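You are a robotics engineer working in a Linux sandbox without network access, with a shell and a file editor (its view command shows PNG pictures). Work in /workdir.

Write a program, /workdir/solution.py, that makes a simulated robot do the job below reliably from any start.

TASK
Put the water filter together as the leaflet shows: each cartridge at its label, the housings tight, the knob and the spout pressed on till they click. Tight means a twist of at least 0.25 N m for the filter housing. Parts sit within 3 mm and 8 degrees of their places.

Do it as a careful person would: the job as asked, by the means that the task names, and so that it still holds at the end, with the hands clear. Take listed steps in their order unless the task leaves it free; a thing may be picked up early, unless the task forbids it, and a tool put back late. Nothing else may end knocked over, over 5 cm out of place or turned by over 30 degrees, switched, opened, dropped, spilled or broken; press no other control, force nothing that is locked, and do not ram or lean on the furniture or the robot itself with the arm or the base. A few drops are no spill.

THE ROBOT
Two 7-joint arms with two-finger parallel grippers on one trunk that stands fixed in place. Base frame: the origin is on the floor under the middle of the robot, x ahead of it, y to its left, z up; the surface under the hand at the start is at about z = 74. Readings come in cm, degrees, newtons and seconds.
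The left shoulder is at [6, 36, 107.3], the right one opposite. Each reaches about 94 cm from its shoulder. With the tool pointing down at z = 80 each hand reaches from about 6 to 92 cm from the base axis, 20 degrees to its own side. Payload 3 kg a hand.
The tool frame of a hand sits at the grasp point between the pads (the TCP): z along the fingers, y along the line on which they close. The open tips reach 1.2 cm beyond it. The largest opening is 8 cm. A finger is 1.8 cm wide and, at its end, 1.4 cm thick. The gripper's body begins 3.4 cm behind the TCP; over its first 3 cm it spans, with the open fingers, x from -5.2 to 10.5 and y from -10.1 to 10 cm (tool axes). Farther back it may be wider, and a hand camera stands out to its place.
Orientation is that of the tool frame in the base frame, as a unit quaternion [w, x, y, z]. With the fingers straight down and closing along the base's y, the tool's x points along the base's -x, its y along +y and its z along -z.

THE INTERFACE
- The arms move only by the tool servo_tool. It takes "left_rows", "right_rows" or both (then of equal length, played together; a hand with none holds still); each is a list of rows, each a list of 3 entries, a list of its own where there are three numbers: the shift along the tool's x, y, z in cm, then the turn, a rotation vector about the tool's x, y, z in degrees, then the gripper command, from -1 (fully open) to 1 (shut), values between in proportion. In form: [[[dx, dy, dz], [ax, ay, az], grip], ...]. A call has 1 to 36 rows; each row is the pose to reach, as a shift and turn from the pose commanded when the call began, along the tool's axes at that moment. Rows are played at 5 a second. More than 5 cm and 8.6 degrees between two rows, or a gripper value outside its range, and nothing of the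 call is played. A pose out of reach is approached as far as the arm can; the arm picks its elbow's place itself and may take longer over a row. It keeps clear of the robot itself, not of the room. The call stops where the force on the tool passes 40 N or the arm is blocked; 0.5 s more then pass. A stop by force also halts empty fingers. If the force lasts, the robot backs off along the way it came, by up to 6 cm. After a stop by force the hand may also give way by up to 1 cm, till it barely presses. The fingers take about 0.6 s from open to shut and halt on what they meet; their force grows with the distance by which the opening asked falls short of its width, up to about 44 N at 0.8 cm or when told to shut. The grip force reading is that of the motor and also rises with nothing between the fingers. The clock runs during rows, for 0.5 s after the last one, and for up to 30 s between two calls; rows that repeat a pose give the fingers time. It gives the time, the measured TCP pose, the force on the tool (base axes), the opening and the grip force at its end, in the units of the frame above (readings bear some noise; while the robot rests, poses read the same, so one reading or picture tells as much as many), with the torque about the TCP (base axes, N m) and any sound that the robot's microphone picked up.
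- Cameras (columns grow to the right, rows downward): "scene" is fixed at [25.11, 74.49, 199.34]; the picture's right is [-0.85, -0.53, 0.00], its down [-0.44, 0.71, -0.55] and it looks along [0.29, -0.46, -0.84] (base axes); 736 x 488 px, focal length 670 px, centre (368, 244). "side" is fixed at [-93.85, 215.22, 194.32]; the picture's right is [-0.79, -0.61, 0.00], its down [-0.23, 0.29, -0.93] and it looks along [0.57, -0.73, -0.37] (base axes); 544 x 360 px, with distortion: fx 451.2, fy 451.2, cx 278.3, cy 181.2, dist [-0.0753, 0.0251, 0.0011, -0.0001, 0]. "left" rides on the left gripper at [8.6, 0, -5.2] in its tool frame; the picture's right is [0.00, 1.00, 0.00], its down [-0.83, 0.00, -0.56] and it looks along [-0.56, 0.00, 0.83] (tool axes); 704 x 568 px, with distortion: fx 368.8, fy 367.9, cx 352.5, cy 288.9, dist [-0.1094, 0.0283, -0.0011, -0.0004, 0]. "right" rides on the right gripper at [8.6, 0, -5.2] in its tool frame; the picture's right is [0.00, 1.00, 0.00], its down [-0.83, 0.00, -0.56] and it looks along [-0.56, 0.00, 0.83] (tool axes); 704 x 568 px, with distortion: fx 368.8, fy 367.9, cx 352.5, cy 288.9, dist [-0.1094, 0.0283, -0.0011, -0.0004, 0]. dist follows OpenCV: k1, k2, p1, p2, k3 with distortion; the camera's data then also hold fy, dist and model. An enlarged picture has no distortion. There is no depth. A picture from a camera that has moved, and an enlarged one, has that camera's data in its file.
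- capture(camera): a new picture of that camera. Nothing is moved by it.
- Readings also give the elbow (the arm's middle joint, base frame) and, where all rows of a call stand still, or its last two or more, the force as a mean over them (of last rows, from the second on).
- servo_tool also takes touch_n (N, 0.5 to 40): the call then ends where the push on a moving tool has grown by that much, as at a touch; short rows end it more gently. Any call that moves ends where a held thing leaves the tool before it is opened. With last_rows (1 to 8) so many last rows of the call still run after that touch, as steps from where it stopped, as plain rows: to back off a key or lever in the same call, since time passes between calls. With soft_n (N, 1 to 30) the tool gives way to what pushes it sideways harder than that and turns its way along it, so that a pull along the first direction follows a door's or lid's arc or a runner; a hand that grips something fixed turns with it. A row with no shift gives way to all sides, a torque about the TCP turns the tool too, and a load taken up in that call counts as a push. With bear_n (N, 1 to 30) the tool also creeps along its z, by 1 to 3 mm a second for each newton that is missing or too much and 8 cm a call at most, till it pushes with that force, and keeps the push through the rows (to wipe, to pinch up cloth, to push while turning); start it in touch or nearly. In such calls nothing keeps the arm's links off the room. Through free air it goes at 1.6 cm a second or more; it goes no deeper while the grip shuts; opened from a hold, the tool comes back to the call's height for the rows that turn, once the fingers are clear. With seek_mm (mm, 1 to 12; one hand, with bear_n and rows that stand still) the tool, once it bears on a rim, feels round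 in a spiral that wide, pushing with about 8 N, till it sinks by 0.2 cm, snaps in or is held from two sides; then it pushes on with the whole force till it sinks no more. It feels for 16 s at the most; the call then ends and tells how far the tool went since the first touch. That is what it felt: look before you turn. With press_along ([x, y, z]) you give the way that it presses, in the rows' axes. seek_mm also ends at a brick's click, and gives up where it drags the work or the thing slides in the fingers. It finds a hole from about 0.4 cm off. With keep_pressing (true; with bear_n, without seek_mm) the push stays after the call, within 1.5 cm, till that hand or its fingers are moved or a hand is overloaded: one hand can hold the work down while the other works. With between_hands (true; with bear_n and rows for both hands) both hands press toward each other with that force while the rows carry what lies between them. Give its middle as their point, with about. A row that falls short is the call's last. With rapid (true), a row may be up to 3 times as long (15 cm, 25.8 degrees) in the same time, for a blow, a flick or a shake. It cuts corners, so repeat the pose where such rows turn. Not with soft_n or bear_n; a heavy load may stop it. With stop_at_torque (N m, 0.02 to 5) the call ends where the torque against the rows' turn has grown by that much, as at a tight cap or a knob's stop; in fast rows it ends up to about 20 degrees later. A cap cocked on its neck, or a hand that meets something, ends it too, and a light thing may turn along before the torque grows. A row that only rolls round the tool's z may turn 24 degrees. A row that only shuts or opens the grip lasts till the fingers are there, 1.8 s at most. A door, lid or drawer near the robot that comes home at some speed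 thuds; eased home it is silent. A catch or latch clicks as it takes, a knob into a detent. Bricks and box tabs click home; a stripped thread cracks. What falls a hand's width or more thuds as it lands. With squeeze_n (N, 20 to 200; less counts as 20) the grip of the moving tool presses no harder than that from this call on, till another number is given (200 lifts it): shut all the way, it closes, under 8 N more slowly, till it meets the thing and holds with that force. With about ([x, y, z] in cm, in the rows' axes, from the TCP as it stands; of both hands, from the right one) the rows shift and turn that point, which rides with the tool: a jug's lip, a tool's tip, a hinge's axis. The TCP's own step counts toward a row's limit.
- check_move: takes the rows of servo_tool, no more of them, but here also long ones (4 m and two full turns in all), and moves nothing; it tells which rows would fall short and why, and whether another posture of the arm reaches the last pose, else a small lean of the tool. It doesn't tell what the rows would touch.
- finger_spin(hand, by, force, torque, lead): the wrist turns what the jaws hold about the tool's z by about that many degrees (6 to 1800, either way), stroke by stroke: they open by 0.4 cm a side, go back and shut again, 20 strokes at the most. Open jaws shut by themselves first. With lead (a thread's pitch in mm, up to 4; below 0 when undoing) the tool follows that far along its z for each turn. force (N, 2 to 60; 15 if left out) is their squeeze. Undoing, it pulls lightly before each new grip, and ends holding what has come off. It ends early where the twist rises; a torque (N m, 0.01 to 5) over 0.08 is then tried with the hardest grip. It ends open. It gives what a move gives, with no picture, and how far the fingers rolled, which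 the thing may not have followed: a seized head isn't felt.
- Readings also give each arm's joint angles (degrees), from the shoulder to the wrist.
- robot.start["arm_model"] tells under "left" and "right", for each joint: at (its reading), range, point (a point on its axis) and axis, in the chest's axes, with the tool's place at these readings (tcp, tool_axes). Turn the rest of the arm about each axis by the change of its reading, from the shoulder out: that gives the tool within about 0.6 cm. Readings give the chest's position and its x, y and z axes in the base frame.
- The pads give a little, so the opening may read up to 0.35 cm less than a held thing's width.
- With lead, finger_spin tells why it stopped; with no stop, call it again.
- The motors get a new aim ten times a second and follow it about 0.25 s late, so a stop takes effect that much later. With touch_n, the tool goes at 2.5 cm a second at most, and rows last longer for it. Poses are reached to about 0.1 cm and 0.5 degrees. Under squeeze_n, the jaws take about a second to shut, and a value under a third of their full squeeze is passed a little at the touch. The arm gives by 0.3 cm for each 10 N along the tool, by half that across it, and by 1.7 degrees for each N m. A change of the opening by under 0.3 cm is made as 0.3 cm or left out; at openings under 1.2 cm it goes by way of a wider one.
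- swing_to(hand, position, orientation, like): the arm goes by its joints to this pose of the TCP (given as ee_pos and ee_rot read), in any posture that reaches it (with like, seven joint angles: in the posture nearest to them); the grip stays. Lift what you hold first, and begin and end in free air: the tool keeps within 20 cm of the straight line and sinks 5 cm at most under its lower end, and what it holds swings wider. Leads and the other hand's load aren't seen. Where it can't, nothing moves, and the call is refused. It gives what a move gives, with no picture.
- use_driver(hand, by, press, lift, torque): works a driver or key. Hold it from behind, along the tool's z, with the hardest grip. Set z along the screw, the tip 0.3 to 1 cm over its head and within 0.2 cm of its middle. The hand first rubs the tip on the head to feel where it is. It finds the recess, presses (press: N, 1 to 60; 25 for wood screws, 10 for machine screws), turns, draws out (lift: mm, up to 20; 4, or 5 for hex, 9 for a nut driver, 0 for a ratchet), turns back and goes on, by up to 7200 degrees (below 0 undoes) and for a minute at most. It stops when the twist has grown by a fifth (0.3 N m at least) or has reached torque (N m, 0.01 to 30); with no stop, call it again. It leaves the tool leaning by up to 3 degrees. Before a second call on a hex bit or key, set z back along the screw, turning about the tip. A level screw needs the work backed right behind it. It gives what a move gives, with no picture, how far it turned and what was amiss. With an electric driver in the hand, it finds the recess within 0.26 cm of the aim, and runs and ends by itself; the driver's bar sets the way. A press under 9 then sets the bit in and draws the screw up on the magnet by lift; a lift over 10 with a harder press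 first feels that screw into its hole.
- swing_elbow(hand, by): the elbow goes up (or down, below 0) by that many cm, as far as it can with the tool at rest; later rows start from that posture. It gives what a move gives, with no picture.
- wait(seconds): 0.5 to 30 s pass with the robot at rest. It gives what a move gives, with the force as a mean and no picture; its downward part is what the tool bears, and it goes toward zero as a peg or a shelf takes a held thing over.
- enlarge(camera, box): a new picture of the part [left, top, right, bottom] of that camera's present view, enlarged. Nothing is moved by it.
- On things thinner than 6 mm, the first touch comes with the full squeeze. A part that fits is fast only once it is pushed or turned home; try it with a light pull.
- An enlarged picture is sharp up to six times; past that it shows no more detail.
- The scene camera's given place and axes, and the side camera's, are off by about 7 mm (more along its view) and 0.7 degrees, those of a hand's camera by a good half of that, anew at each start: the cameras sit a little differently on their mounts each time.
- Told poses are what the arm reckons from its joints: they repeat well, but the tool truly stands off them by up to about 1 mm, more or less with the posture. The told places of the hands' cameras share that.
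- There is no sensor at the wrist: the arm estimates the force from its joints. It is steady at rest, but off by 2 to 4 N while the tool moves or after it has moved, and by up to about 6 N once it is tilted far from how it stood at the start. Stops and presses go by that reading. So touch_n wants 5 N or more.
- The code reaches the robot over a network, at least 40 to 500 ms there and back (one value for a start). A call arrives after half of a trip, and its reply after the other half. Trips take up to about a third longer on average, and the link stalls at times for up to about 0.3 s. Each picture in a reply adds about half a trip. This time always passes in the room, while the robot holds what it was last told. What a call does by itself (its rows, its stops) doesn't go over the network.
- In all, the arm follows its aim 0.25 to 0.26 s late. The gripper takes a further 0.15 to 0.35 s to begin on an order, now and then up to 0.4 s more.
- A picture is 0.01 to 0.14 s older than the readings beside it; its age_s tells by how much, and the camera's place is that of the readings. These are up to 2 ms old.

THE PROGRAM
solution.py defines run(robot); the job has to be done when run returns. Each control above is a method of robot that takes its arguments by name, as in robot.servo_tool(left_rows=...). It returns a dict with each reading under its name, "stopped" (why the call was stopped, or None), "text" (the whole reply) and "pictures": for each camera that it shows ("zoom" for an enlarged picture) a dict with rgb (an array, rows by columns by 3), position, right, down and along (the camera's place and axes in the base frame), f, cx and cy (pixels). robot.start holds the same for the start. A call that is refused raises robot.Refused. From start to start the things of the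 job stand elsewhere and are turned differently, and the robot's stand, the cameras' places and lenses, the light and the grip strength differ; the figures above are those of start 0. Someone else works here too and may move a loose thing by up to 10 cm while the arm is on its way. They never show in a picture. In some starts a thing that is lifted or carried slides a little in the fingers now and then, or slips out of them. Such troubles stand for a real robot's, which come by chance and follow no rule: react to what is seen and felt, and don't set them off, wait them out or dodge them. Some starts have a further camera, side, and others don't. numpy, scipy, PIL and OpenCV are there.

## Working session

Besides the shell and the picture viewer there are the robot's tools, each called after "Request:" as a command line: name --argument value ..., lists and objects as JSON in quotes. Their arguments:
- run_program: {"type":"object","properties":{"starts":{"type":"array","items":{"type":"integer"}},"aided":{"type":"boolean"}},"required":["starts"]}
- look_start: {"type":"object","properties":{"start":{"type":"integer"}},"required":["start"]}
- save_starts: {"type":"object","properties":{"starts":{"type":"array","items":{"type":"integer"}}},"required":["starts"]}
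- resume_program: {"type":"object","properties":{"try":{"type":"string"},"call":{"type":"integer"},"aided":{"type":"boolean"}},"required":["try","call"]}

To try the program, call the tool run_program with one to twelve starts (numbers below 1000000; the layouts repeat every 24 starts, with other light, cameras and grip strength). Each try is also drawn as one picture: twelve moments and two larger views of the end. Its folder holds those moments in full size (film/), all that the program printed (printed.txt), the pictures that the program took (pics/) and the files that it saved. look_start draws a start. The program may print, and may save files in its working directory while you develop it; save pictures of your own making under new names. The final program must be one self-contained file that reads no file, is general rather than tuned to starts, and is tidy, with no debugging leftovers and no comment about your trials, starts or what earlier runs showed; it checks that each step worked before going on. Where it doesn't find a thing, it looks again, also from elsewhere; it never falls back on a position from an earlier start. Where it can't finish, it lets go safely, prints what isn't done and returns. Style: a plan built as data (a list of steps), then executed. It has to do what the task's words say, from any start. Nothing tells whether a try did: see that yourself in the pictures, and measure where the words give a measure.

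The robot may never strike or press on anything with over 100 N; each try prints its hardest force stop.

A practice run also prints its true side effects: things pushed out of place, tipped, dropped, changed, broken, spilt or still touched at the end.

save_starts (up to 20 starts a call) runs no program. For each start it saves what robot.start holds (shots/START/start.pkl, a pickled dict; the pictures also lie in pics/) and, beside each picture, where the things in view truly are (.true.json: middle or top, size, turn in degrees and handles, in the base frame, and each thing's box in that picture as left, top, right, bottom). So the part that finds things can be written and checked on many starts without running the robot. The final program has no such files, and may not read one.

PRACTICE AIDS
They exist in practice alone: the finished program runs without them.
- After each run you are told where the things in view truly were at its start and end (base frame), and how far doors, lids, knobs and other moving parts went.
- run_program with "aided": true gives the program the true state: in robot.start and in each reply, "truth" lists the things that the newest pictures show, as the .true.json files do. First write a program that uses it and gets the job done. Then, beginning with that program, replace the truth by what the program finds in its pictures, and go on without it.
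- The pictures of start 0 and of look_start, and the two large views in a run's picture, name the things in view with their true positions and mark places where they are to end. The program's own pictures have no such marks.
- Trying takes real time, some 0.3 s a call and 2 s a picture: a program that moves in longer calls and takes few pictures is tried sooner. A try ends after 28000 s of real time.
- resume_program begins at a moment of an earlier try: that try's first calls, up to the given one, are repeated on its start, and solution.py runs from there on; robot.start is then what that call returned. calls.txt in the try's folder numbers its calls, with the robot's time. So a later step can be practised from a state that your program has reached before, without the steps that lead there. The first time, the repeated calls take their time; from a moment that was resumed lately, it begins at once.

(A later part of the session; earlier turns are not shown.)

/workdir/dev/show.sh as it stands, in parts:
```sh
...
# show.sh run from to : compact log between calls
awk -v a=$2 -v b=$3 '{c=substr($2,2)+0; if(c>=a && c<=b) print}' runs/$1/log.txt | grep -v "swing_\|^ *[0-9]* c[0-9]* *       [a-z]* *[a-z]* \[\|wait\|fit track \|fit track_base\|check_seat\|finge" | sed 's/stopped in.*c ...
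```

Request:
run_program --starts '[96,97,99,102,105,107]' --aided true

```text
start 96: the program ran to its end; ended at 274 s after 143 calls; force stops 0; side effects: none; picture: runs/036_start96/film.png
truly, at the start (base frame, cm): filter base middle [68.6, 4.6, 77.1], turned -84.0 degrees; housing seal middle [63.3, 45.0, 76.3], turned -95.0 degrees; sediment cartridge middle [75.9, 37.1, 79.9], turned -57.0 degrees; housing seal middle [62.6, 36.5, 76.3], turned -95.0 degrees; carbon cartridge middle [74.8, 26.6, 79.9], turned -159.0 degrees; housing seal middle [61.8, 28.0, 76.3], turned -95.0 degrees; mineral cartridge middle [75.9, 45.8, 79.9], turned -137.0 degrees; spout collar middle [80.6, -36.5, 74.7], turned -17.0 degrees; filter housing middle [72.4, -19.3, 80.8], turned -89.0 degrees; filter housing middle [73.3, -30.5, 78.1], turned 82.0 degrees; filter housing middle [71.5, -52.4, 76.9], turned 101.0 degrees; flow knob middle [59.6, -27.7, 76.3], turned 2.0 degrees; swivel spout middle [61.5, -35.9, 83.2], turned -89.0 degrees; cartridge board middle [67.5, 36.1, 75.2], turned -95.0 degrees; housing board middle [67.1, -28.3, 76.3], turned -89.0 degrees; water filter leaflet middle [91.7, 5.2, 87.3], turned -89.0 degrees
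truly, at the end (base frame, cm): filter base middle [68.6, 4.6, 77.1], turned -84.0 degrees; housing seal middle [63.3, 45.0, 76.3], turned -95.0 degrees; sediment cartridge middle [75.9, 37.1, 79.9], turned -57.0 degrees; housing seal middle [62.6, 36.5, 76.3], turned -95.0 degrees; carbon cartridge middle [74.8, 26.6, 79.9], turned -159.0 degrees; housing seal middle [61.8, 28.0, 76.3], turned -95.0 degrees; mineral cartridge middle [75.9, 45.8, 79.9], turned -137.0 degrees; spout collar middle [80.6, -36.5, 74.7], turned -17.0 degrees; filter housing middle [72.4, -19.3, 80.8], turned -89.0 degrees; filter housing middle [69.4, -29.9, 78.0], turned 171.0 degrees; filter housing middle [71.5, -52.4, 76.9], turned 101.0 degrees; flow knob middle [59.6, -27.7, 76.3], turned 2.0 degrees; swivel spout middle [63.7, -8.6, 85.6], turned -82.0 degrees

start 97: the program ran to its end; ended at 216 s after 123 calls; force stops 0; side effects: none; picture: runs/036_start97/film.png
truly, at the start (base frame, cm): filter base middle [74.2, -0.9, 77.1], turned -86.0 degrees; housing seal middle [74.1, 39.1, 76.3], turned -97.0 degrees; sediment cartridge middle [86.3, 27.9, 79.9], turned 14.0 degrees; housing seal middle [73.1, 30.6, 76.3], turned -97.0 degrees; carbon cartridge middle [86.1, 18.5, 79.9], turned -153.0 degrees; housing seal middle [72.1, 22.2, 76.3], turned -97.0 degrees; mineral cartridge middle [80.8, 32.9, 79.9], turned 2.0 degrees; spout collar middle [65.3, -29.1, 75.5], turned 66.0 degrees; filter housing middle [75.0, -25.0, 78.0], turned 179.0 degrees; filter housing middle [92.2, -35.6, 76.9], turned -31.0 degrees; filter housing middle [77.7, -47.6, 77.7], turned -158.0 degrees; flow knob middle [68.4, -24.1, 76.3], turned 27.0 degrees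; swivel spout middle [68.5, -40.0, 83.2], turned -99.0 degrees; housing board middle [75.5, -33.6, 76.3], turned -99.0 degrees; cartridge board middle [78.0, 30.1, 75.2], turned -97.0 degrees
truly, at the end (base frame, cm): filter base middle [74.2, -0.9, 77.1], turned -86.0 degrees; housing seal middle [74.1, 39.1, 76.3], turned -97.0 degrees; sediment cartridge middle [86.3, 27.9, 79.9], turned 14.0 degrees; housing seal middle [73.1, 30.6, 76.3], turned -97.0 degrees; carbon cartridge middle [86.1, 18.5, 79.9], turned -153.0 degrees; housing seal middle [72.1, 22.2, 76.3], turned -97.0 degrees; mineral cartridge middle [80.8, 32.9, 79.9], turned 2.0 degrees; spout collar middle [65.3, -29.1, 75.5], turned 66.0 degrees; filter housing middle [75.0, -25.0, 78.0], turned 179.0 degrees; filter housing middle [92.2, -35.6, 76.9], turned -31.0 degrees; filter housing middle [77.7, -47.6, 77.7], turned -158.0 degrees; flow knob middle [68.4, -24.1, 76.3], turned 27.0 degrees; swivel spout middle [68.8, -13.8, 85.6], turned -87.0 degrees

start 99: the program ran to its end; ended at 366 s after 226 calls; force stops 0; side effects: none; picture: runs/036_start99/film.png
truly, at the start (base frame, cm): filter base middle [65.7, -0.1, 77.1], turned -90.0 degrees; housing seal middle [61.0, 40.2, 76.3], turned -96.0 degrees; sediment cartridge middle [80.2, 33.3, 78.7], turned 113.0 degrees; housing seal middle [60.1, 31.8, 76.3], turned -96.0 degrees; carbon cartridge middle [66.9, 26.0, 79.9], turned -1.0 degrees; housing seal middle [59.1, 23.3, 76.3], turned -96.0 degrees; mineral cartridge middle [69.5, 40.1, 79.9], turned 70.0 degrees; spout collar middle [54.2, -6.5, 74.7], turned 49.0 degrees; filter housing middle [73.9, -23.8, 77.9], turned -168.0 degrees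; filter housing middle [82.0, -38.8, 77.4], turned -61.0 degrees; filter housing middle [74.0, -50.8, 76.9], turned 14.0 degrees; flow knob middle [63.1, -22.9, 76.3], turned -117.0 degrees; swivel spout middle [61.6, -40.5, 83.2], turned -90.0 degrees; housing board middle [67.4, -33.0, 76.3], turned -90.0 degrees; cartridge board middle [65.0, 31.2, 75.2], turned -96.0 degrees
truly, at the end (base frame, cm): filter base middle [65.7, 0.0, 77.1], turned -90.0 degrees; housing seal middle [61.0, 40.2, 76.3], turned -96.0 degrees; sediment cartridge middle [80.2, 33.3, 78.7], turned 113.0 degrees; housing seal middle [60.1, 31.8, 76.3], turned -96.0 degrees; carbon cartridge middle [66.9, 26.0, 79.9], turned -1.0 degrees; housing seal middle [59.1, 23.3, 76.3], turned -96.0 degrees; mineral cartridge middle [69.5, 40.1, 79.9], turned 70.0 degrees; spout collar middle [54.2, -6.5, 74.7], turned 49.0 degrees; filter housing middle [73.9, -23.8, 77.9], turned -168.0 degrees; filter housing middle [82.0, -38.8, 77.4], turned -61.0 degrees; filter housing middle [74.0, -50.8, 76.9], turned 14.0 degrees; flow knob middle [63.1, -22.9, 76.3], turned -117.0 degrees; swivel spout middle [59.4, -12.6, 85.6], turned -89.0 degrees; cartridge board middle [65.0, 31.2, 75.2], turned -96.0 degrees
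spout clicked into the socket: the spout slipped out of the fingers

start 102: the program ran to its end; ended at 190 s after 129 calls; force stops 0; side effects: none; picture: runs/036_start102/film.png
truly, at the start (base frame, cm): filter base middle [68.0, 0.0, 77.1], turned -94.0 degrees; housing seal middle [62.7, 41.3, 76.3], turned -97.0 degrees; sediment cartridge middle [70.0, 34.1, 79.9], turned -176.0 degrees; housing seal middle [61.6, 32.8, 76.3], turned -97.0 degrees; carbon cartridge middle [73.9, 22.2, 79.9], turned -130.0 degrees; housing seal middle [60.6, 24.4, 76.3], turned -97.0 degrees; mineral cartridge middle [77.3, 48.7, 75.9], turned 173.0 degrees; spout collar middle [56.3, -17.8, 74.7], turned -22.0 degrees; filter housing middle [73.4, -24.9, 80.8], turned -88.0 degrees; filter housing middle [73.7, -33.7, 80.8], turned -88.0 degrees; filter housing middle [68.9, -49.1, 76.9], turned 178.0 degrees; flow knob middle [54.5, -24.3, 75.1], turned -83.0 degrees; swivel spout middle [62.6, -41.6, 83.2], turned -88.0 degrees; housing board middle [68.2, -33.9, 76.3], turned -88.0 degrees; cartridge board middle [66.6, 32.2, 75.2], turned -97.0 degrees; water filter leaflet middle [90.8, -1.8, 87.3], turned -91.0 degrees
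truly, at the end (base frame, cm): filter base middle [68.0, 0.1, 77.1], turned -94.0 degrees; housing seal middle [62.7, 41.3, 76.3], turned -97.0 degrees; sediment cartridge middle [70.0, 34.1, 79.9], turned -176.0 degrees; housing seal middle [61.6, 32.8, 76.3], turned -97.0 degrees; carbon cartridge middle [73.9, 22.2, 79.9], turned -130.0 degrees; housing seal middle [60.6, 24.4, 76.3], turned -97.0 degrees; mineral cartridge middle [77.3, 48.7, 75.9], turned 173.0 degrees; spout collar middle [56.3, -17.8, 74.7], turned -22.0 degrees; filter housing middle [73.4, -24.9, 80.8], turned -88.0 degrees; filter housing middle [73.7, -33.7, 80.8], turned -88.0 degrees; filter housing middle [68.9, -49.1, 76.9], turned 178.0 degrees; flow knob middle [54.5, -24.3, 75.1], turned -83.0 degrees; swivel spout middle [60.8, -12.0, 85.6], turned -92.0 degrees

start 105: the program ran to its end; ended at 204 s after 128 calls; force stops 0; side effects: none; picture: runs/036_start105/film.png
truly, at the start (base frame, cm): filter base middle [72.2, -6.0, 77.1], turned -89.0 degrees; housing seal middle [66.9, 33.9, 76.3], turned -94.0 degrees; sediment cartridge middle [78.9, 23.6, 79.9], turned 133.0 degrees; housing seal middle [66.4, 25.5, 76.3], turned -94.0 degrees; carbon cartridge middle [86.4, 22.3, 78.7], turned -64.0 degrees; housing seal middle [65.8, 17.0, 76.3], turned -94.0 degrees; mineral cartridge middle [79.2, 31.8, 79.9], turned 144.0 degrees; spout collar middle [61.8, -25.9, 75.4], turned -82.0 degrees; filter housing middle [75.9, -27.8, 78.1], turned 19.0 degrees; filter housing middle [87.3, -37.0, 76.9], turned -110.0 degrees; filter housing middle [82.5, -47.3, 78.0], turned 3.0 degrees; flow knob middle [68.8, -29.3, 76.3], turned 75.0 degrees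; swivel spout middle [66.6, -45.5, 83.2], turned -90.0 degrees; cartridge board middle [71.3, 25.1, 75.2], turned -94.0 degrees
truly, at the end (base frame, cm): filter base middle [72.2, -6.0, 77.1], turned -89.0 degrees; housing seal middle [66.9, 33.9, 76.3], turned -94.0 degrees; sediment cartridge middle [78.9, 23.6, 79.9], turned 133.0 degrees; housing seal middle [66.4, 25.5, 76.3], turned -94.0 degrees; carbon cartridge middle [86.4, 22.3, 78.7], turned -64.0 degrees; housing seal middle [65.8, 17.0, 76.3], turned -94.0 degrees; mineral cartridge middle [79.2, 31.8, 79.9], turned 144.0 degrees; spout collar middle [61.8, -25.9, 75.4], turned -82.0 degrees; filter housing middle [75.3, -25.5, 78.0], turned 102.0 degrees; filter housing middle [87.3, -37.0, 76.9], turned -110.0 degrees; filter housing middle [82.6, -47.9, 77.9], turned -75.0 degrees; flow knob middle [68.8, -29.3, 76.3], turned 75.0 degrees; swivel spout middle [66.3, -18.6, 85.6], turned -89.0 degrees

start 107: the program ran to its end; ended at 359 s after 221 calls; force stops 0; side effects: none; picture: runs/036_start107/film.png
truly, at the start (base frame, cm): filter base middle [69.2, -0.9, 77.1], turned -85.0 degrees; housing seal middle [61.5, 40.2, 76.3], turned -89.0 degrees; sediment cartridge middle [83.7, 29.2, 75.9], turned 87.0 degrees; housing seal middle [61.7, 31.7, 76.3], turned -89.0 degrees; carbon cartridge middle [75.0, 22.5, 79.9], turned 47.0 degrees; housing seal middle [61.9, 23.2, 76.3], turned -89.0 degrees; mineral cartridge middle [69.1, 43.3, 79.9], turned -5.0 degrees; spout collar middle [53.6, -17.4, 74.7], turned 150.0 degrees; filter housing middle [73.2, -26.0, 78.1], turned -82.0 degrees; filter housing middle [90.6, -32.6, 76.9], turned -153.0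 degrees; filter housing middle [72.1, -49.5, 77.5], turned -91.0 degrees; flow knob middle [57.6, -34.0, 76.3], turned 20.0 degrees; swivel spout middle [61.6, -40.5, 83.2], turned -90.0 degrees; housing board middle [67.4, -33.0, 76.3], turned -90.0 degrees; cartridge board middle [66.7, 31.8, 75.2], turned -89.0 degrees
truly, at the end (base frame, cm): filter base middle [69.1, -0.8, 77.1], turned -85.0 degrees; housing seal middle [61.5, 40.2, 76.3], turned -89.0 degrees; sediment cartridge middle [83.7, 29.2, 75.9], turned 87.0 degrees; housing seal middle [61.7, 31.7, 76.3], turned -89.0 degrees; carbon cartridge middle [75.0, 22.5, 79.9], turned 47.0 degrees; housing seal middle [61.9, 23.2, 76.3], turned -89.0 degrees; mineral cartridge middle [69.1, 43.3, 79.9], turned -5.0 degrees; spout collar middle [53.6, -17.4, 74.7], turned 150.0 degrees; filter housing middle [73.7, -25.9, 78.1], turned 8.0 degrees; filter housing middle [90.6, -32.6, 76.9], turned -153.0 degrees; filter housing middle [72.6, -49.5, 77.4], turned -31.0 degrees; flow knob middle [57.6, -34.0, 76.3], turned 20.0 degrees; swivel spout middle [64.0, -13.9, 85.6], turned -84.0 degrees
spout clicked into the socket: the spout slipped out of the fingers
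```

```bash
cd /workdir; for d in $(ls -d runs/* | tail -6); do echo == $d; grep "RESULT\|see_foot\|heard\|!!!\|####\|FINAL\|touch_n': 6\|bear_n\|Trace\|mount" $d/log.txt | sed "s/stopped in.*changed by.*/TOUCH/; s/servo//; s/, 'press_along[^}]*//; s/  */ /g" | cut -c1-130 | head -24; done
```

```text
== runs/036_start102
 72 c63 mount right [-0.19 -0.09 -0.17 -0.21 -0.47 0.58]
 98 c85 mount left [ 0.1 0.03 -1.37 0.06 -0.22 0.21]
 156 c110 ######## OFF
 158 c112 see_foot [112] share 0.69 like 0.72 moved [-0.03 -0.01 0. ] TRUE d [ 0.09 0.04 -0.02] tilt 1 yaw -93.0
 167 c117 r {'touch_n': 6} [ 63.68 -12.13 91.33] F [-0.4, -0.5, 0.1] w 1.14 gf 27.8 TOUCH
 170 c118 r {'bear_n': 25} [ 63.98 -12.22 91.18] F [-1.9, -4.8, 24.3] w 1.14 gf 27.6 heard: snap
 186 c127 RESULT True
 186 c127 FINAL [12.57 -6.31 8.1 ] -92.0 -94.0
== runs/036_start105
 66 c56 mount right [ 0.02 -0.18 -0.65 -0.16 -0.17 0.09]
 90 c74 mount left [ 0.31 -0.18 0.88 0.2 0.11 -0.15]
 145 c92 ######## SLIDE 1.137389384732753
 158 c104 see_foot [104] share 0.76 like 0.67 moved [0.52 0.08 0.02] TRUE d [-0.1 0.06 -1.02] tilt 0 yaw -90.0
 163 c106 r {'touch_n': 6} [ 69.36 -18.48 93.37] F [0.5, -0.7, -1.9] w 1.15 gf 29.6 TOUCH
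 167 c107 r {'bear_n': 25} [ 69.62 -18.4 93.33] F [-0.6, -2.0, 24.2] w 1.15 gf 29.7 
 169 c109 see_foot [109] share 0.79 like 0.74 moved [-0.71 -0.03 0. ] TRUE d [ 0.07 0.04 -0.19] tilt 4 yaw -89.0
 178 c114 r {'touch_n': 6} [ 69.28 -18.5 91.28] F [-1.1, -1.2, -1.5] w 1.15 gf 30.2 TOUCH
 181 c115 r {'bear_n': 25} [ 69.39 -18.48 91.12] F [-8.6, -4.2, 24.2] w 1.15 gf 30.2 heard: snap
 198 c124 RESULT True
 198 c124 FINAL [12.47 -6.26 8.1 ] -89.0 -89.0
== runs/036_start107
 73 c63 mount right [-0.27 0.18 0.36 -0.13 0.17 0.02]
 99 c85 mount left [0.02 0.27 0.45 0.12 0.16 0.02]
 153 c104 r {} [ 66.06 -23.33 96.38] F [0.2, -1.2, 1.3] w 1.76 gf 0.1 heard: thud
 155 c106 ######## DROP [22.05 -5.02 18.87]
 159 c109 !!! spout clicked into the socket: the spout slipped out of the fingers
 278 c173 r {'touch_n': 6} [ 68.15 -14.22 88.58] F [0.0, 1.1, 1.1] w 1.13 gf 33.5 TOUCH
 327 c204 see_foot [204] share 0.75 like 0.71 moved [-0.1 0.02 -0. ] TRUE d [ 0.08 -0.04 0.11] tilt 1 yaw -84.0
 333 c207 r {'touch_n': 6} [ 66.98 -13.54 92.99] F [-0.5, -0.3, 1.1] w 1.13 gf 34.2 TOUCH
 336 c208 r {'bear_n': 25} [ 67.05 -13.59 91.09] F [-7.9, -4.1, 25.4] w 1.13 gf 34.2 heard: snap
 353 c217 RESULT True
 353 c217 FINAL [12.52 -6.18 8.1 ] -84.0 -85.0
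== runs/036_start96
 96 c61 mount right [ 0.03 -0.18 0.41 0.44 -0.07 -0.17]
 132 c83 mount left [ 0.17 -0.16 0.02 0.33 -0.05 -0.03]
 197 c103 ######## SLIDE 2.127477946571175
 215 c116 see_foot [116] share 0.65 like 0.68 moved [0.83 0.02 0.05] TRUE d [-0.09 -0.11 -1.9 ] tilt 1 yaw -83.0
 225 c121 r {'touch_n': 6} [66.68 -8.1 93.44] F [-0.4, -0.1, -0.3] w 1.14 gf 35.6 TOUCH
 229 c122 r {'bear_n': 25} [66.95 -8.02 93.39] F [-0.6, -1.4, 24.6] w 1.14 gf 35.3 
 232 c124 see_foot [124] share 0.80 like 0.57 moved [-1.18 -0.15 0.03] TRUE d [ 0.19 -0.04 -0.19] tilt 6 yaw -82.0
 243 c129 r {'touch_n': 6} [66.68 -8.1 91.34] F [-1.1, 0.1, -0.1] w 1.14 gf 35.2 TOUCH
 247 c130 r {'bear_n': 25} [66.68 -8.2 91.17] F [-11.8, -5.3, 24.1] w 1.14 gf 35.1 heard: snap
 266 c139 RESULT True
 266 c139 FINAL [12.61 -6.3 8.1 ] -82.0 -84.0
== runs/036_start97
 69 c50 mount right [ 0.4 -0.25 -0.28 -0.17 -0.07 0.02]
 94 c68 mount left [-0.29 0.21 -0. -0.07 0.29 -0.53]
 157 c89 ######## SLIDE 2.136386225287626
 166 c97 see_foot [97] share 0.47 like 0.65 moved [0.96 0.11 0.08] TRUE d [-0.27 0. -1.9 ] tilt 1 yaw -87.0
 174 c102 r {'touch_n': 6} [ 71.91 -13.6 93.43] F [1.9, -0.9, 1.7] w 1.15 gf 36.7 TOUCH
 178 c103 r {'bear_n': 25} [ 72.18 -13.52 93.42] F [0.6, -1.6, 23.2] w 1.15 gf 36.9 
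 180 c105 see_foot [105] share 0.78 like 0.55 moved [-1.34 -0.19 0.03] TRUE d [-0.08 -0.01 -0.27] tilt 6 yaw -87.0
 190 c110 r {'touch_n': 6} [ 71.92 -13.61 91.34] F [-0.5, -0.4, -0.1] w 1.15 gf 37.2 TOUCH
 193 c111 r {'bear_n': 25} [ 71.99 -13.55 91.22] F [-8.9, -2.3, 24.7] w 1.15 gf 37.5 heard: snap
 210 c120 RESULT True
 210 c120 FINAL [12.5 -6.27 8.1 ] -87.0 -86.0
== runs/036_start99
 73 c62 mount right [ 0.19 0.17 0.86 -0.46 -0.25 -0.42]
 100 c84 mount left [ 0.18 -0.03 -0.15 0.13 -0.07 0.12]
 156 c104 r {} [ 63.13 -21.87 96.39] F [0.2, -0.5, 0.2] w 1.74 gf 0.0 heard: thud
 159 c106 ######## DROP [21.83 -2.57 18.89]
 163 c109 !!! spout clicked into the socket: the spout slipped out of the fingers
 282 c176 r {'touch_n': 6} [ 63.77 -12.94 88.65] F [0.7, 0.3, 1.4] w 1.09 gf 44.7 TOUCH
 331 c207 see_foot [207] share 0.82 like 0.74 moved [-0.05 0.06 -0. ] TRUE d [ 0.07 -0.09 0.05] tilt 0 yaw -89.0
 340 c212 r {'touch_n': 6} [ 62.54 -12.43 91.22] F [-0.6, 0.3, 0.6] w 1.13 gf 43.8 TOUCH
 344 c213 r {'bear_n': 25} [ 62.56 -12.39 91.11] F [-6.9, -2.5, 24.6] w 1.13 gf 43.4 heard: snap
 360 c222 RESULT True
 360 c222 FINAL [12.59 -6.36 8.1 ] -89.0 -90.0
```

```bash
cd /workdir && cat build.sh && wc -l src/*.py && ls runs | tail -5
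```

```text
#!/bin/bash
# usage: build.sh [dev tail files]
cd /workdir; cat src/*.py > lib.py; cat lib.py "$@" > solution.py
   19 src/00_head.py
  130 src/10_geometry.py
  369 src/20_arm.py
  297 src/30_vision.py
   79 src/40_shapes.py
  253 src/50_parts.py
  205 src/60_scene.py
  266 src/70_planning.py
  195 src/80_fitting.py
  308 src/90_job.py
 2121 total
036_start105
036_start107
036_start96
036_start97
036_start99
```

```bash
cd /workdir && cat src/00_head.py src/10_geometry.py src/20_arm.py
```

```text
"""Puts the three-stage water filter together as its leaflet shows.

The hand cameras are calibrated on the base's labels, the table is surveyed, and the steps of
PLAN are carried out in order. Each part is found, stood upright if need be, fitted and looked
at again. Lengths are in cm, angles in degrees and forces in N, all in the robot's base frame.
"""
import re
from contextlib import suppress
from copy import copy
from dataclasses import dataclass
from functools import cached_property, partial
from itertools import groupby, islice, permutations, product
from typing import Callable, NamedTuple

import cv2
import numpy as np
from scipy.ndimage import gaussian_filter1d
from scipy.spatial.transform import Rotation


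# ------------------------------------------------------------------------------------ geometry

X, Y, Z = np.eye(3)
DOWN = np.diag([-1.0, 1.0, -1.0])


class Setback(Exception):
    """A step did not go as planned; it may work after a new look."""


def length(v):
    return np.linalg.norm(v, axis=-1)


def unit(v):
    return v / np.maximum(length(v), 1e-9)[..., None]


def turn(vector):
    """The rotation matrix of a rotation vector."""
    return Rotation.from_rotvec(vector, degrees=True).as_matrix()


def turn_vector(matrix):
    return Rotation.from_matrix(matrix).as_rotvec(degrees=True)


def angle_between(a, b):
    return np.degrees(np.arctan2(length(np.cross(a, b)), np.sum(a * b, axis=-1)))


def swing(a, b):
    """The shortest rotation that takes direction a to direction b."""
    return turn(unit(np.cross(a, b) + 1e-8 * X) * angle_between(a, b))


def heading(degrees):
    return np.array([np.cos(np.radians(degrees)), np.sin(np.radians(degrees)), 0.0])


def bearing(v):
    return np.degrees(np.arctan2(v[..., 1], v[..., 0]))


def wrap(degrees, middle=0.0):
    return (degrees - middle + 180) % 360 - 180 + middle


def lattice(*axes):
    return np.array(list(product(*axes)), float)


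class Pose(NamedTuple):
    """A place p and axes R (its columns); both may be stacks."""
    p: np.ndarray
    R: np.ndarray

    def place(self, local):
        return self.p + np.asarray(local, float) @ self.R.T

    def local(self, points):
        return (points - self.p) @ self.R

    def times(self, other):
        return Pose(self.place(other.p), self.R @ other.R)

    def inverse(self):
        return Pose(-self.p @ self.R, self.R.T)

    def shifted(self, shift):
        return Pose(self.p + shift, self.R)

    def item(self, index):
        return Pose(self.p[index], self.R[index])

    def nudged(self, change):
        """Shifted and turned along its own axes by six numbers."""
        return self.times(Pose(change[:3], turn(change[3:6])))


def level(x, y, z, yaw=0.0):
    return Pose(np.array([x, y, z], float), turn(yaw * Z))


def stack(poses):
    return Pose(np.array([pose.p for pose in poses]), np.array([pose.R for pose in poses]))


class Cylinder(NamedTuple):
    centre: np.ndarray
    axis: np.ndarray
    radius: float
    half: float

    def moved(self, pose):
        return Cylinder(pose.place(self.centre), pose.R @ self.axis, self.radius, self.half)

    def distance(self, points):
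        offset = points - self.centre
        along = offset @ self.axis
        side = np.sqrt(np.maximum((offset ** 2).sum(-1) - along ** 2, 0)) - self.radius
        end = np.abs(along) - self.half
        return np.hypot(np.maximum(side, 0), np.maximum(end, 0)) + np.minimum(np.maximum(side, end), 0)


class Box(NamedTuple):
    pose: Pose
    half: tuple

    def moved(self, pose):
        return Box(pose.times(self.pose), self.half)

    def distance(self, points):
        out = np.abs(self.pose.local(points)) - self.half
        return length(np.maximum(out, 0)) + np.minimum(out.max(-1), 0)


def block(low, high):
    low, high = np.array(low, float), np.array(high, float)
    return Box(level(*(low + high) / 2), (high - low) / 2)


def post(foot, radius, height):
    return Cylinder(np.array(foot, float) + height / 2 * Z, Z, radius, height / 2)


def rod(start, end, radius):
    return Cylinder((start + end) / 2, unit(end - start), radius, length(end - start) / 2)


# ---------------------------------------------------------------------------------------- arms

FULL_OPENING = 8.0
TIP = 1.2
CAMERA_PLACE = np.array([8.6, 0.0, -5.2])
CAMERA_LEAN = 34.2
PARKED = np.array([36.0, 38.0, 108.0])                  # the left hand's place while the right one works
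REST_POSTURE = [0, -47, 0, 158, 0, 69, 0]
EASY_LOW = (-180, -180, -180, 38, -125, 6, -360)        # within these the elbow and the wrist stay bent
EASY_HIGH = (180, 180, 180, 180, 125, 180, 360)


def finger_balls(opening):
    """Both fingers as balls (x, y, z, radius) in the tool's axes; a radius includes its margin."""
    balls = []
    for z, x, side, share in product(np.linspace(TIP, -3.4, 7), (-0.9, 0, 0.9), (-1, 1), (0, 0.5, 1)):
        thickness = np.interp(-z, (0.9, 2.5), (1.5, 2.7))
        balls.append((x, side * (opening / 2 + share * thickness), z, 0.08 if z > -1 else 0.25))
    return np.array(balls)


def body_balls():
    """The gripper's body, its camera and the wrist's last link."""
    across = np.linspace(-9.5, 9.5, 13)
    return np.vstack([
        lattice((-1.3, 0, 1.3), across, (-4.2,), (1.3,)),
        lattice((-1.2, 1.2), across * 0.93, (-6.2, -9.2), (2.1,)),
        lattice((-4.6,), (-1.2, 0, 1.2), (-4.7, -6.2, -7.6), (1.3,)),
        lattice((8.7, 10.1), (-0.7, 0.7), (-6.0, -7.4), (1.6,)),
        [(7, 0, -7.8, 1.6), (5, 0, -8.8, 1.6)],
        lattice((0,), (-6.5, 6.5), (-12.5,), (4.2,)),
        lattice((0,), (0,), (-13, -17, -21, -25), (5.5,)),
    ])


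BODY_BALLS = body_balls()


def twist_of(R):
    """The tool's turn about the vertical, counted from fingers down with the camera behind."""
    quaternion = Rotation.from_matrix(R @ DOWN).as_quat()
    return np.degrees(2 * np.arctan2(quaternion[..., 2], quaternion[..., 3]))


def tool_axes(twist, pitch=0.0):
    """Fingers down, turned by twist, their tips swung away from the camera's side by pitch."""
    return turn(twist * Z) @ turn(-pitch * Y) @ DOWN


def viewpoint(target, distance, twist, slant):
    """The tool's pose from which its camera sees target, slanted from the vertical along twist."""
    R = tool_axes(twist, slant - CAMERA_LEAN)
    return Pose(target - R @ (CAMERA_PLACE + distance * turn(-CAMERA_LEAN * Y) @ Z), R)


class Chain:
    """An arm's kinematics, for many poses at once. The left arm mirrors the right one."""

    def __init__(self, start, name):
        self.side = 1 if name == "left" else -1
        model = start["arm_model"][name]
        chest = Pose(np.array(start["chest position"]), np.array(start["chest axes"]).T)
        self.at = np.array(model["at"])
        self.low, self.high = np.array(model["range"]).T
        self.points = chest.place(model["point"])
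        self.axes = unit(np.array(model["axis"]) @ chest.R.T)
        self.tool = chest.times(Pose(np.array(model["tcp"]), np.array(model["tool_axes"]).T))

    def forward(self, angles):
        """The joints' places and axes and the tool's pose."""
        R, shift = np.tile(np.eye(3), (len(angles), 1, 1)), np.zeros((len(angles), 3))
        points, axes = [], []
        for point, axis, change in zip(self.points, self.axes, (angles - self.at).T):
            points.append(R @ point + shift)
            axes.append(R @ axis)
            R = R @ turn(np.outer(change, axis))
            shift = points[-1] - R @ point
        return np.stack(points, 1), np.stack(axes, 1), Pose(R @ self.tool.p + shift, R @ self.tool.R)

    def twist(self, pose):
        """The pose's twist, on the side of the full turn that the last joint can reach."""
        return wrap(twist_of(pose.R), bearing(pose.p - self.points[0]) - 45 * self.side)

    def nearer(self, angles, poses, weights):
        """The angles after one least-squares step toward a stack of poses, and how far off they were before."""
        points, axes, tool = self.forward(angles)
        error = np.hstack([(poses.p - tool.p) / 30, np.radians(turn_vector(poses.R @ tool.R.transpose(0, 2, 1)))])
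        columns = np.concatenate([np.cross(axes, tool.p[:, None] - points) / 30, axes], 2) * weights[:, None]
        normal = columns.transpose(0, 2, 1) @ columns + 1e-3 * np.eye(6)
        change = np.degrees((columns @ np.linalg.solve(normal, error[..., None]))[..., 0]) * weights
        change *= np.minimum(1, 25 / (np.abs(change).max(1, keepdims=True) + 1e-9))
        return np.clip(angles + change, self.low, self.high), length(error)

    def solve(self, poses):
        """For a stack of poses: the joints' angles with the elbow up, and the room left in the joints."""
        facing = bearing(poses.p - self.points[0])
        angles = np.tile([0.0, 25, 0, 110, 0, 45, 0], (len(facing), 1))
        angles[:, 0], angles[:, 6] = -self.side * facing, self.side * (self.twist(poses) - facing)
        for _ in range(16):
            angles, error = self.nearer(angles, poses, np.array([1, 1, 0.15, 1, 1, 1, 1]))
        room = np.minimum(angles - np.maximum(self.low, EASY_LOW), np.minimum(self.high, EASY_HIGH) - angles)
        return angles, np.where(error < 0.01, room.min(1), -1.0)

    def follow(self, angles, poses):
        """The angles at each of these poses, as the arm comes to them one by one with the least turning."""
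        found = [np.array([angles])]
        for pose in poses:
            half_way = self.nearer(found[-1], stack([pose]), np.ones(7))[0]
            found.append(self.nearer(half_way, stack([pose]), np.ones(7))[0])
        return np.vstack(found[1:])

    def balls(self, angles):
        """Forearm and wrist as balls in the base frame, the elbow's first: their centres (poses x balls x 3) and radii."""
        points, axes, _ = self.forward(angles)
        elbow, wrist, across = points[:, 3], points[:, 5], axes[:, 5]
        centres = [wrist + share * (elbow - wrist) for share in (1, 0.8, 0.6, 0.4, 0.2, 0)]
        centres += [wrist + side * 6.5 * across + share * (elbow - wrist) for side in (-1, 1) for share in (0, 0.2)]
        return np.stack(centres, 1), np.array([11.5, 8.5, 7.5, 7, 6.5, 6.5, 6, 5.5, 6, 5.5])


def clearances(centres, radii, solids):
    """The gap between each set of balls and each solid (sets x solids), counted up to a few cm."""
    middle = centres.mean(1)
    extent = (length(centres - middle[:, None]) + radii).max(1)
    gaps = np.full((len(centres), len(solids)), 5.0)
    for k, solid in enumerate(solids):
        near = solid.distance(middle) < extent + 3
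        if near.any():
            gaps[near, k] = (solid.distance(centres[near]) - radii).min(1)
    return gaps


def carried(poses, balls):
    """Balls that ride with the tool, at each of its poses."""
    return poses.p[:, None] + balls[:, :3] @ poses.R.transpose(0, 2, 1), balls[:, 3]


def tip_depth(R):
    """How high the tool stands over a floor that its fingertips just clear."""
    return np.abs(R[2]) @ (0.9, 0, TIP) + 0.12


def way_up(R):
    """The way up that keeps a thing midway between the fingers."""
    return unit(Z - R[..., 2:, 1] * R[..., 1])


class Arm:
    """One arm: its readings, its moves and its camera."""

    def __init__(self, robot, name):
        self.robot, self.name = robot, name
        self.chain = Chain(robot.start, name)
        self.side = self.chain.side
        self.reply = robot.start
        self.opening = FULL_OPENING
        self.held = self.source = None
        self.mount, self.mounted = np.zeros(6), level(0, 0, 0)
        self.white = None
        self.clicked = False
        self.shunned = []

    def read(self, what):
        return self.reply[f"{self.name}_{what}"]

    @property
    def pose(self):
        w, x, y, z = self.read("ee_rot")
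        return Pose(np.array(self.read("ee_pos")), Rotation.from_quat([x, y, z, w]).as_matrix())

    @property
    def width(self):
        return self.read("gripper_width")

    @property
    def lost_hold(self):
        return "left the tool" in (self.reply["stopped"] or "")

    def order(self, control, **arguments):
        try:
            self.reply = getattr(self.robot, control)(**arguments)
        except self.robot.Refused as refusal:
            raise Setback(f"the {self.name} arm refused a move: {refusal}") from None
        self.clicked |= bool(re.search("heard.*(click|snap)", self.reply["text"]))

    def rows(self, poses):
        """The poses as rows; their turns count on past half a turn."""
        here, grip, rows, last = self.pose, float(np.clip(1 - self.opening / 4, -1, 1)), [], np.zeros(3)
        for pose in poses:
            vector = turn_vector(here.R.T @ pose.R)
            last = min(vector, vector - 360 * unit(vector), key=lambda option: length(option - last))
            rows.append([here.local(pose.p).tolist(), last.tolist(), grip])
        return {f"{self.name}_rows": rows}

    def play(self, poses, **options):
        """Plays poses as rows; tells whether the last one was reached without a stop."""
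        for _ in range(len(poses) // 36 + 6):
            self.order("servo_tool", **self.rows(poses[:36]), **options)
            if self.lost_hold and not self.held:
                # A seal's light hold may be told as lost when it is not; a picture decides that later.
                poses = poses[length(stack(poses[:36]).p - self.pose.p).argmin():]
            elif self.reply["stopped"] or "out of reach" in self.reply["text"]:
                break
            elif not (poses := poses[36:]):
                return True
        return False

    def between(self, start, goal, step, sweep):
        """Poses from start to goal; twist and lean change evenly, the way the wrist can go."""
        twists = [self.chain.twist(pose) for pose in (start, goal)]
        if length(turn_vector(start.R.T @ goal.R)) < 20:
            twists[1] = wrap(twists[1], twists[0])
        leans = [turn_vector(pose.R @ tool_axes(twist).T) for pose, twist in zip((start, goal), twists)]
        turning = np.hypot(twists[1] - twists[0], 1.2 * length(leans[1] - leans[0]))
        count = int(np.ceil(max(length(goal.p - start.p) / step, turning / sweep, 1)))
        return [Pose(start.p + share * (goal.p - start.p),
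                     turn(leans[0] + share * (leans[1] - leans[0])) @ tool_axes(np.interp(share, (0, 1), twists)))
                for share in np.arange(1, count + 1) / count]

    def along(self, way, step, sweep):
        return [pose for start, goal in zip(way, way[1:]) for pose in self.between(start, goal, step, sweep)]

    def line(self, goal, step=2.0, **options):
        return self.play(self.between(self.pose, goal, step, 6) + [goal], **options)

    def creep(self, goal, step, touch):
        """Goes toward goal till it feels a touch twice at one place; tells whether it got there."""
        for _ in range(4):
            before = self.pose.p
            if self.line(goal, step, touch_n=touch):
                return True
            if length(self.pose.p - before) < 0.2:
                break
        return False

    def settle(self, goal):
        """Takes out what is left between the tool and its goal."""
        for _ in range(3):
            if length(self.pose.p - goal.p) > 0.055 or length(turn_vector(goal.R.T @ self.pose.R)) > 0.4:
                self.line(goal)

    def grip(self, opening, **options):
        self.opening = opening
        self.play([self.pose], **options)

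    def remount(self, mount):
        """Takes note of how far the camera is shifted and turned from its told place."""
        self.mount, self.mounted = mount.copy(), level(0, 0, 0).nudged(mount)

    def look(self):
        height, width = self.robot.start["pictures"][self.name]["rgb"].shape[:2]
        return View(self.robot.enlarge(camera=self.name, box=[0, 0, width, height])["pictures"]["zoom"], self)

    def pause(self, seconds=0.5):
        self.order("wait", seconds=seconds)

    def reaches(self, way):
        """Asks the robot whether it can follow these poses from where it stands."""
        poses = self.along([self.pose] + way, 25, 30)
        return len(poses) <= 36 and "hand would fall short" not in self.robot.check_move(**self.rows(poses))["text"]

    def gaps(self, poses, solids, opening):
        """For a stack of poses: the gaps of the fingers and of the rest, and the joints' room."""
        angles, room = self.chain.solve(poses)
        solids = solids + [post(PARKED * (1, -self.side, 1) - 5 * Z, 14, 60)]
        fingers = clearances(*carried(poses, finger_balls(opening)), solids)
        rest = np.minimum(clearances(*carried(poses, BODY_BALLS), solids), clearances(*self.chain.balls(angles), solids))
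        return fingers, rest, room

    def strain(self, poses, solids, opening, rises=(0,)):
        """How awkward each of a stack of poses is, and the way up from it; infinite for what can't be done."""
        cost = (angle_between(poses.R[:, :, 2], -Z) / 45) ** 2
        for pose in self.shunned:
            cost += 8 * ramp(length(turn_vector(poses.R @ pose.R.T)), 40, 10) * (length(poses.p - pose.p) < 8)
        for rise in rises:
            live = np.flatnonzero(cost < np.inf)
            if len(live):
                some = Pose(poses.p[live] + rise * way_up(poses.R[live]), poses.R[live])
                fingers, rest, room = self.gaps(some, solids, opening)
                tight = 2 * ramp(fingers, 0.7, 0) ** 2 + 3 * ramp(rest, 2.5, 0) ** 2
                cost[live] += np.where((np.minimum(fingers, rest).min(1) < 0) | (room < 4), np.inf,
                                       (tight.sum(1) + 4 * ramp(room, 30, 4) ** 2) / len(rises))
        return cost

    def route(self, start, goal, solids):
        """The lowest free way up, across and down, if need be by way of a place nearer the robot."""
        def slack(poses):
            poses = stack(poses)
            fingers, rest, room = self.gaps(poses, solids, max(self.width, self.opening))
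            load = clearances(*carried(poses, self.held.balls), solids) if self.held else fingers
            return np.where(room < 0, -9, np.hstack([fingers - 1.2, load - 1.2, rest - 0.7]).min(1))

        allowed = np.minimum(slack([start, goal]) - 0.25, 0)
        if allowed[1] < -8:
            return None
        floor = min(start.p[2], goal.p[2])
        margins = (1.5, 0, -0.5, -0.9)[not self.held:]
        for least, detour, rise in product(margins, (None, 0.75, 0.55), (0, 3, 6, 10, 14, 19, 25, 32)):
            over = [Pose(np.append(pose.p[:2], max(pose.p[2], floor + rise)), pose.R) for pose in (start, goal)]
            middle = []
            if detour:
                hub = (over[0].p + over[1].p) / 2 * (1, 0.7, 1)
                hub[0] = max(detour * hub[0], 42)
                middle = [Pose(hub, start.R), Pose(hub, goal.R)]
            legs = [[start, over[0]], [over[0], *middle, over[1]], [over[1], goal]]
            limits = (min(allowed[0], least) if allowed[0] > -8 else -99, least, min(allowed[1], least))
            if all(slack(self.along(legs[k], 2.0, 8)).min() >= limits[k] for k in (1, 0, 2)):
                return [over[0], *middle, over[1], goal]
        return None

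    def travel(self, goal, solids, step=4.0):
        """Goes to goal through free air, and halts wherever the elbow has to be brought back up."""
        self.straighten(solids)
        way = self.route(self.pose, goal, solids)
        if way is None or not self.reaches(way):
            self.shunned.append(goal)
            raise Setback(f"the {self.name} hand has no free way to {goal.p.round()}")
        poses = self.along([self.pose] + way, step, 7.5)
        while poses:
            strays = self.strays(self.chain.follow(self.read("joint angles"), poses[:30]), solids)
            count = max(np.append(strays > 1, True).argmax(), 2)
            piece, poses = poses[:count], poses[count:]
            if not self.play(piece + piece[-1:]):
                if not self.lost_hold:
                    self.shunned.append(goal)
                raise Setback(f"the {self.name} hand was stopped on its way: {self.reply['stopped']}")
            self.straighten(solids)

    def strays(self, angles, solids):
        """How far the elbow is from its planned place at these angles, as a share of what the room there allows."""
        planned, radii = self.chain.balls(self.chain.solve(self.chain.forward(angles)[2])[0])
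        allowed = np.clip(clearances(planned, radii, solids).min(1), 1.5, 5)
        return length(self.chain.balls(angles)[0] - planned)[:, 0] / allowed

    def swing_to(self, pose, angles):
        x, y, z, w = Rotation.from_matrix(pose.R).as_quat()
        self.order("swing_to", hand=self.name, position=pose.p.tolist(), orientation=[w, x, y, z], like=list(angles))

    def straighten(self, solids):
        """Brings the elbow back up, with the tool at rest, where it has strayed aside."""
        now, planned = np.array(self.read("joint angles")), self.chain.solve(stack([self.pose]))[0][0]
        if self.strays(now[None], solids)[0] > 0.6:
            with suppress(Setback):
                if length(self.chain.forward((now + planned)[None] / 2)[2].p[0] - self.pose.p) < 1:
                    self.swing_to(self.pose, planned)
                else:
                    self.order("swing_elbow", hand=self.name, by=10)

    def unwind(self):
        """Rolls the tool about its own z till its last joint is back in the middle of its turn."""
        change = self.side * self.read("joint angles")[6]
        rolls = np.linspace(0, change, int(abs(change) / 15) + 2)
        self.play([self.pose.nudged(np.array([0, 0, 0, 0, 0, roll])) for roll in [*rolls[1:], change]])

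    def park(self, solids):
        place = Pose(PARKED * (1, self.side, 1), DOWN)
        if length(self.pose.p - place.p) > 1:
            for _ in range(3):
                with suppress(Setback):
                    self.travel(place, solids)
                if length(self.pose.p - place.p) < 15:
                    break
                self.line(self.pose.shifted(6 * unit(place.p - self.pose.p)), step=1, touch_n=9)
            else:
                raise Setback(f"the {self.name} hand can't be drawn back")
            if length(self.pose.p - place.p) > 1 or np.abs(np.subtract(self.read("joint angles"), REST_POSTURE)).max() > 40:
                self.swing_to(place, REST_POSTURE)
```

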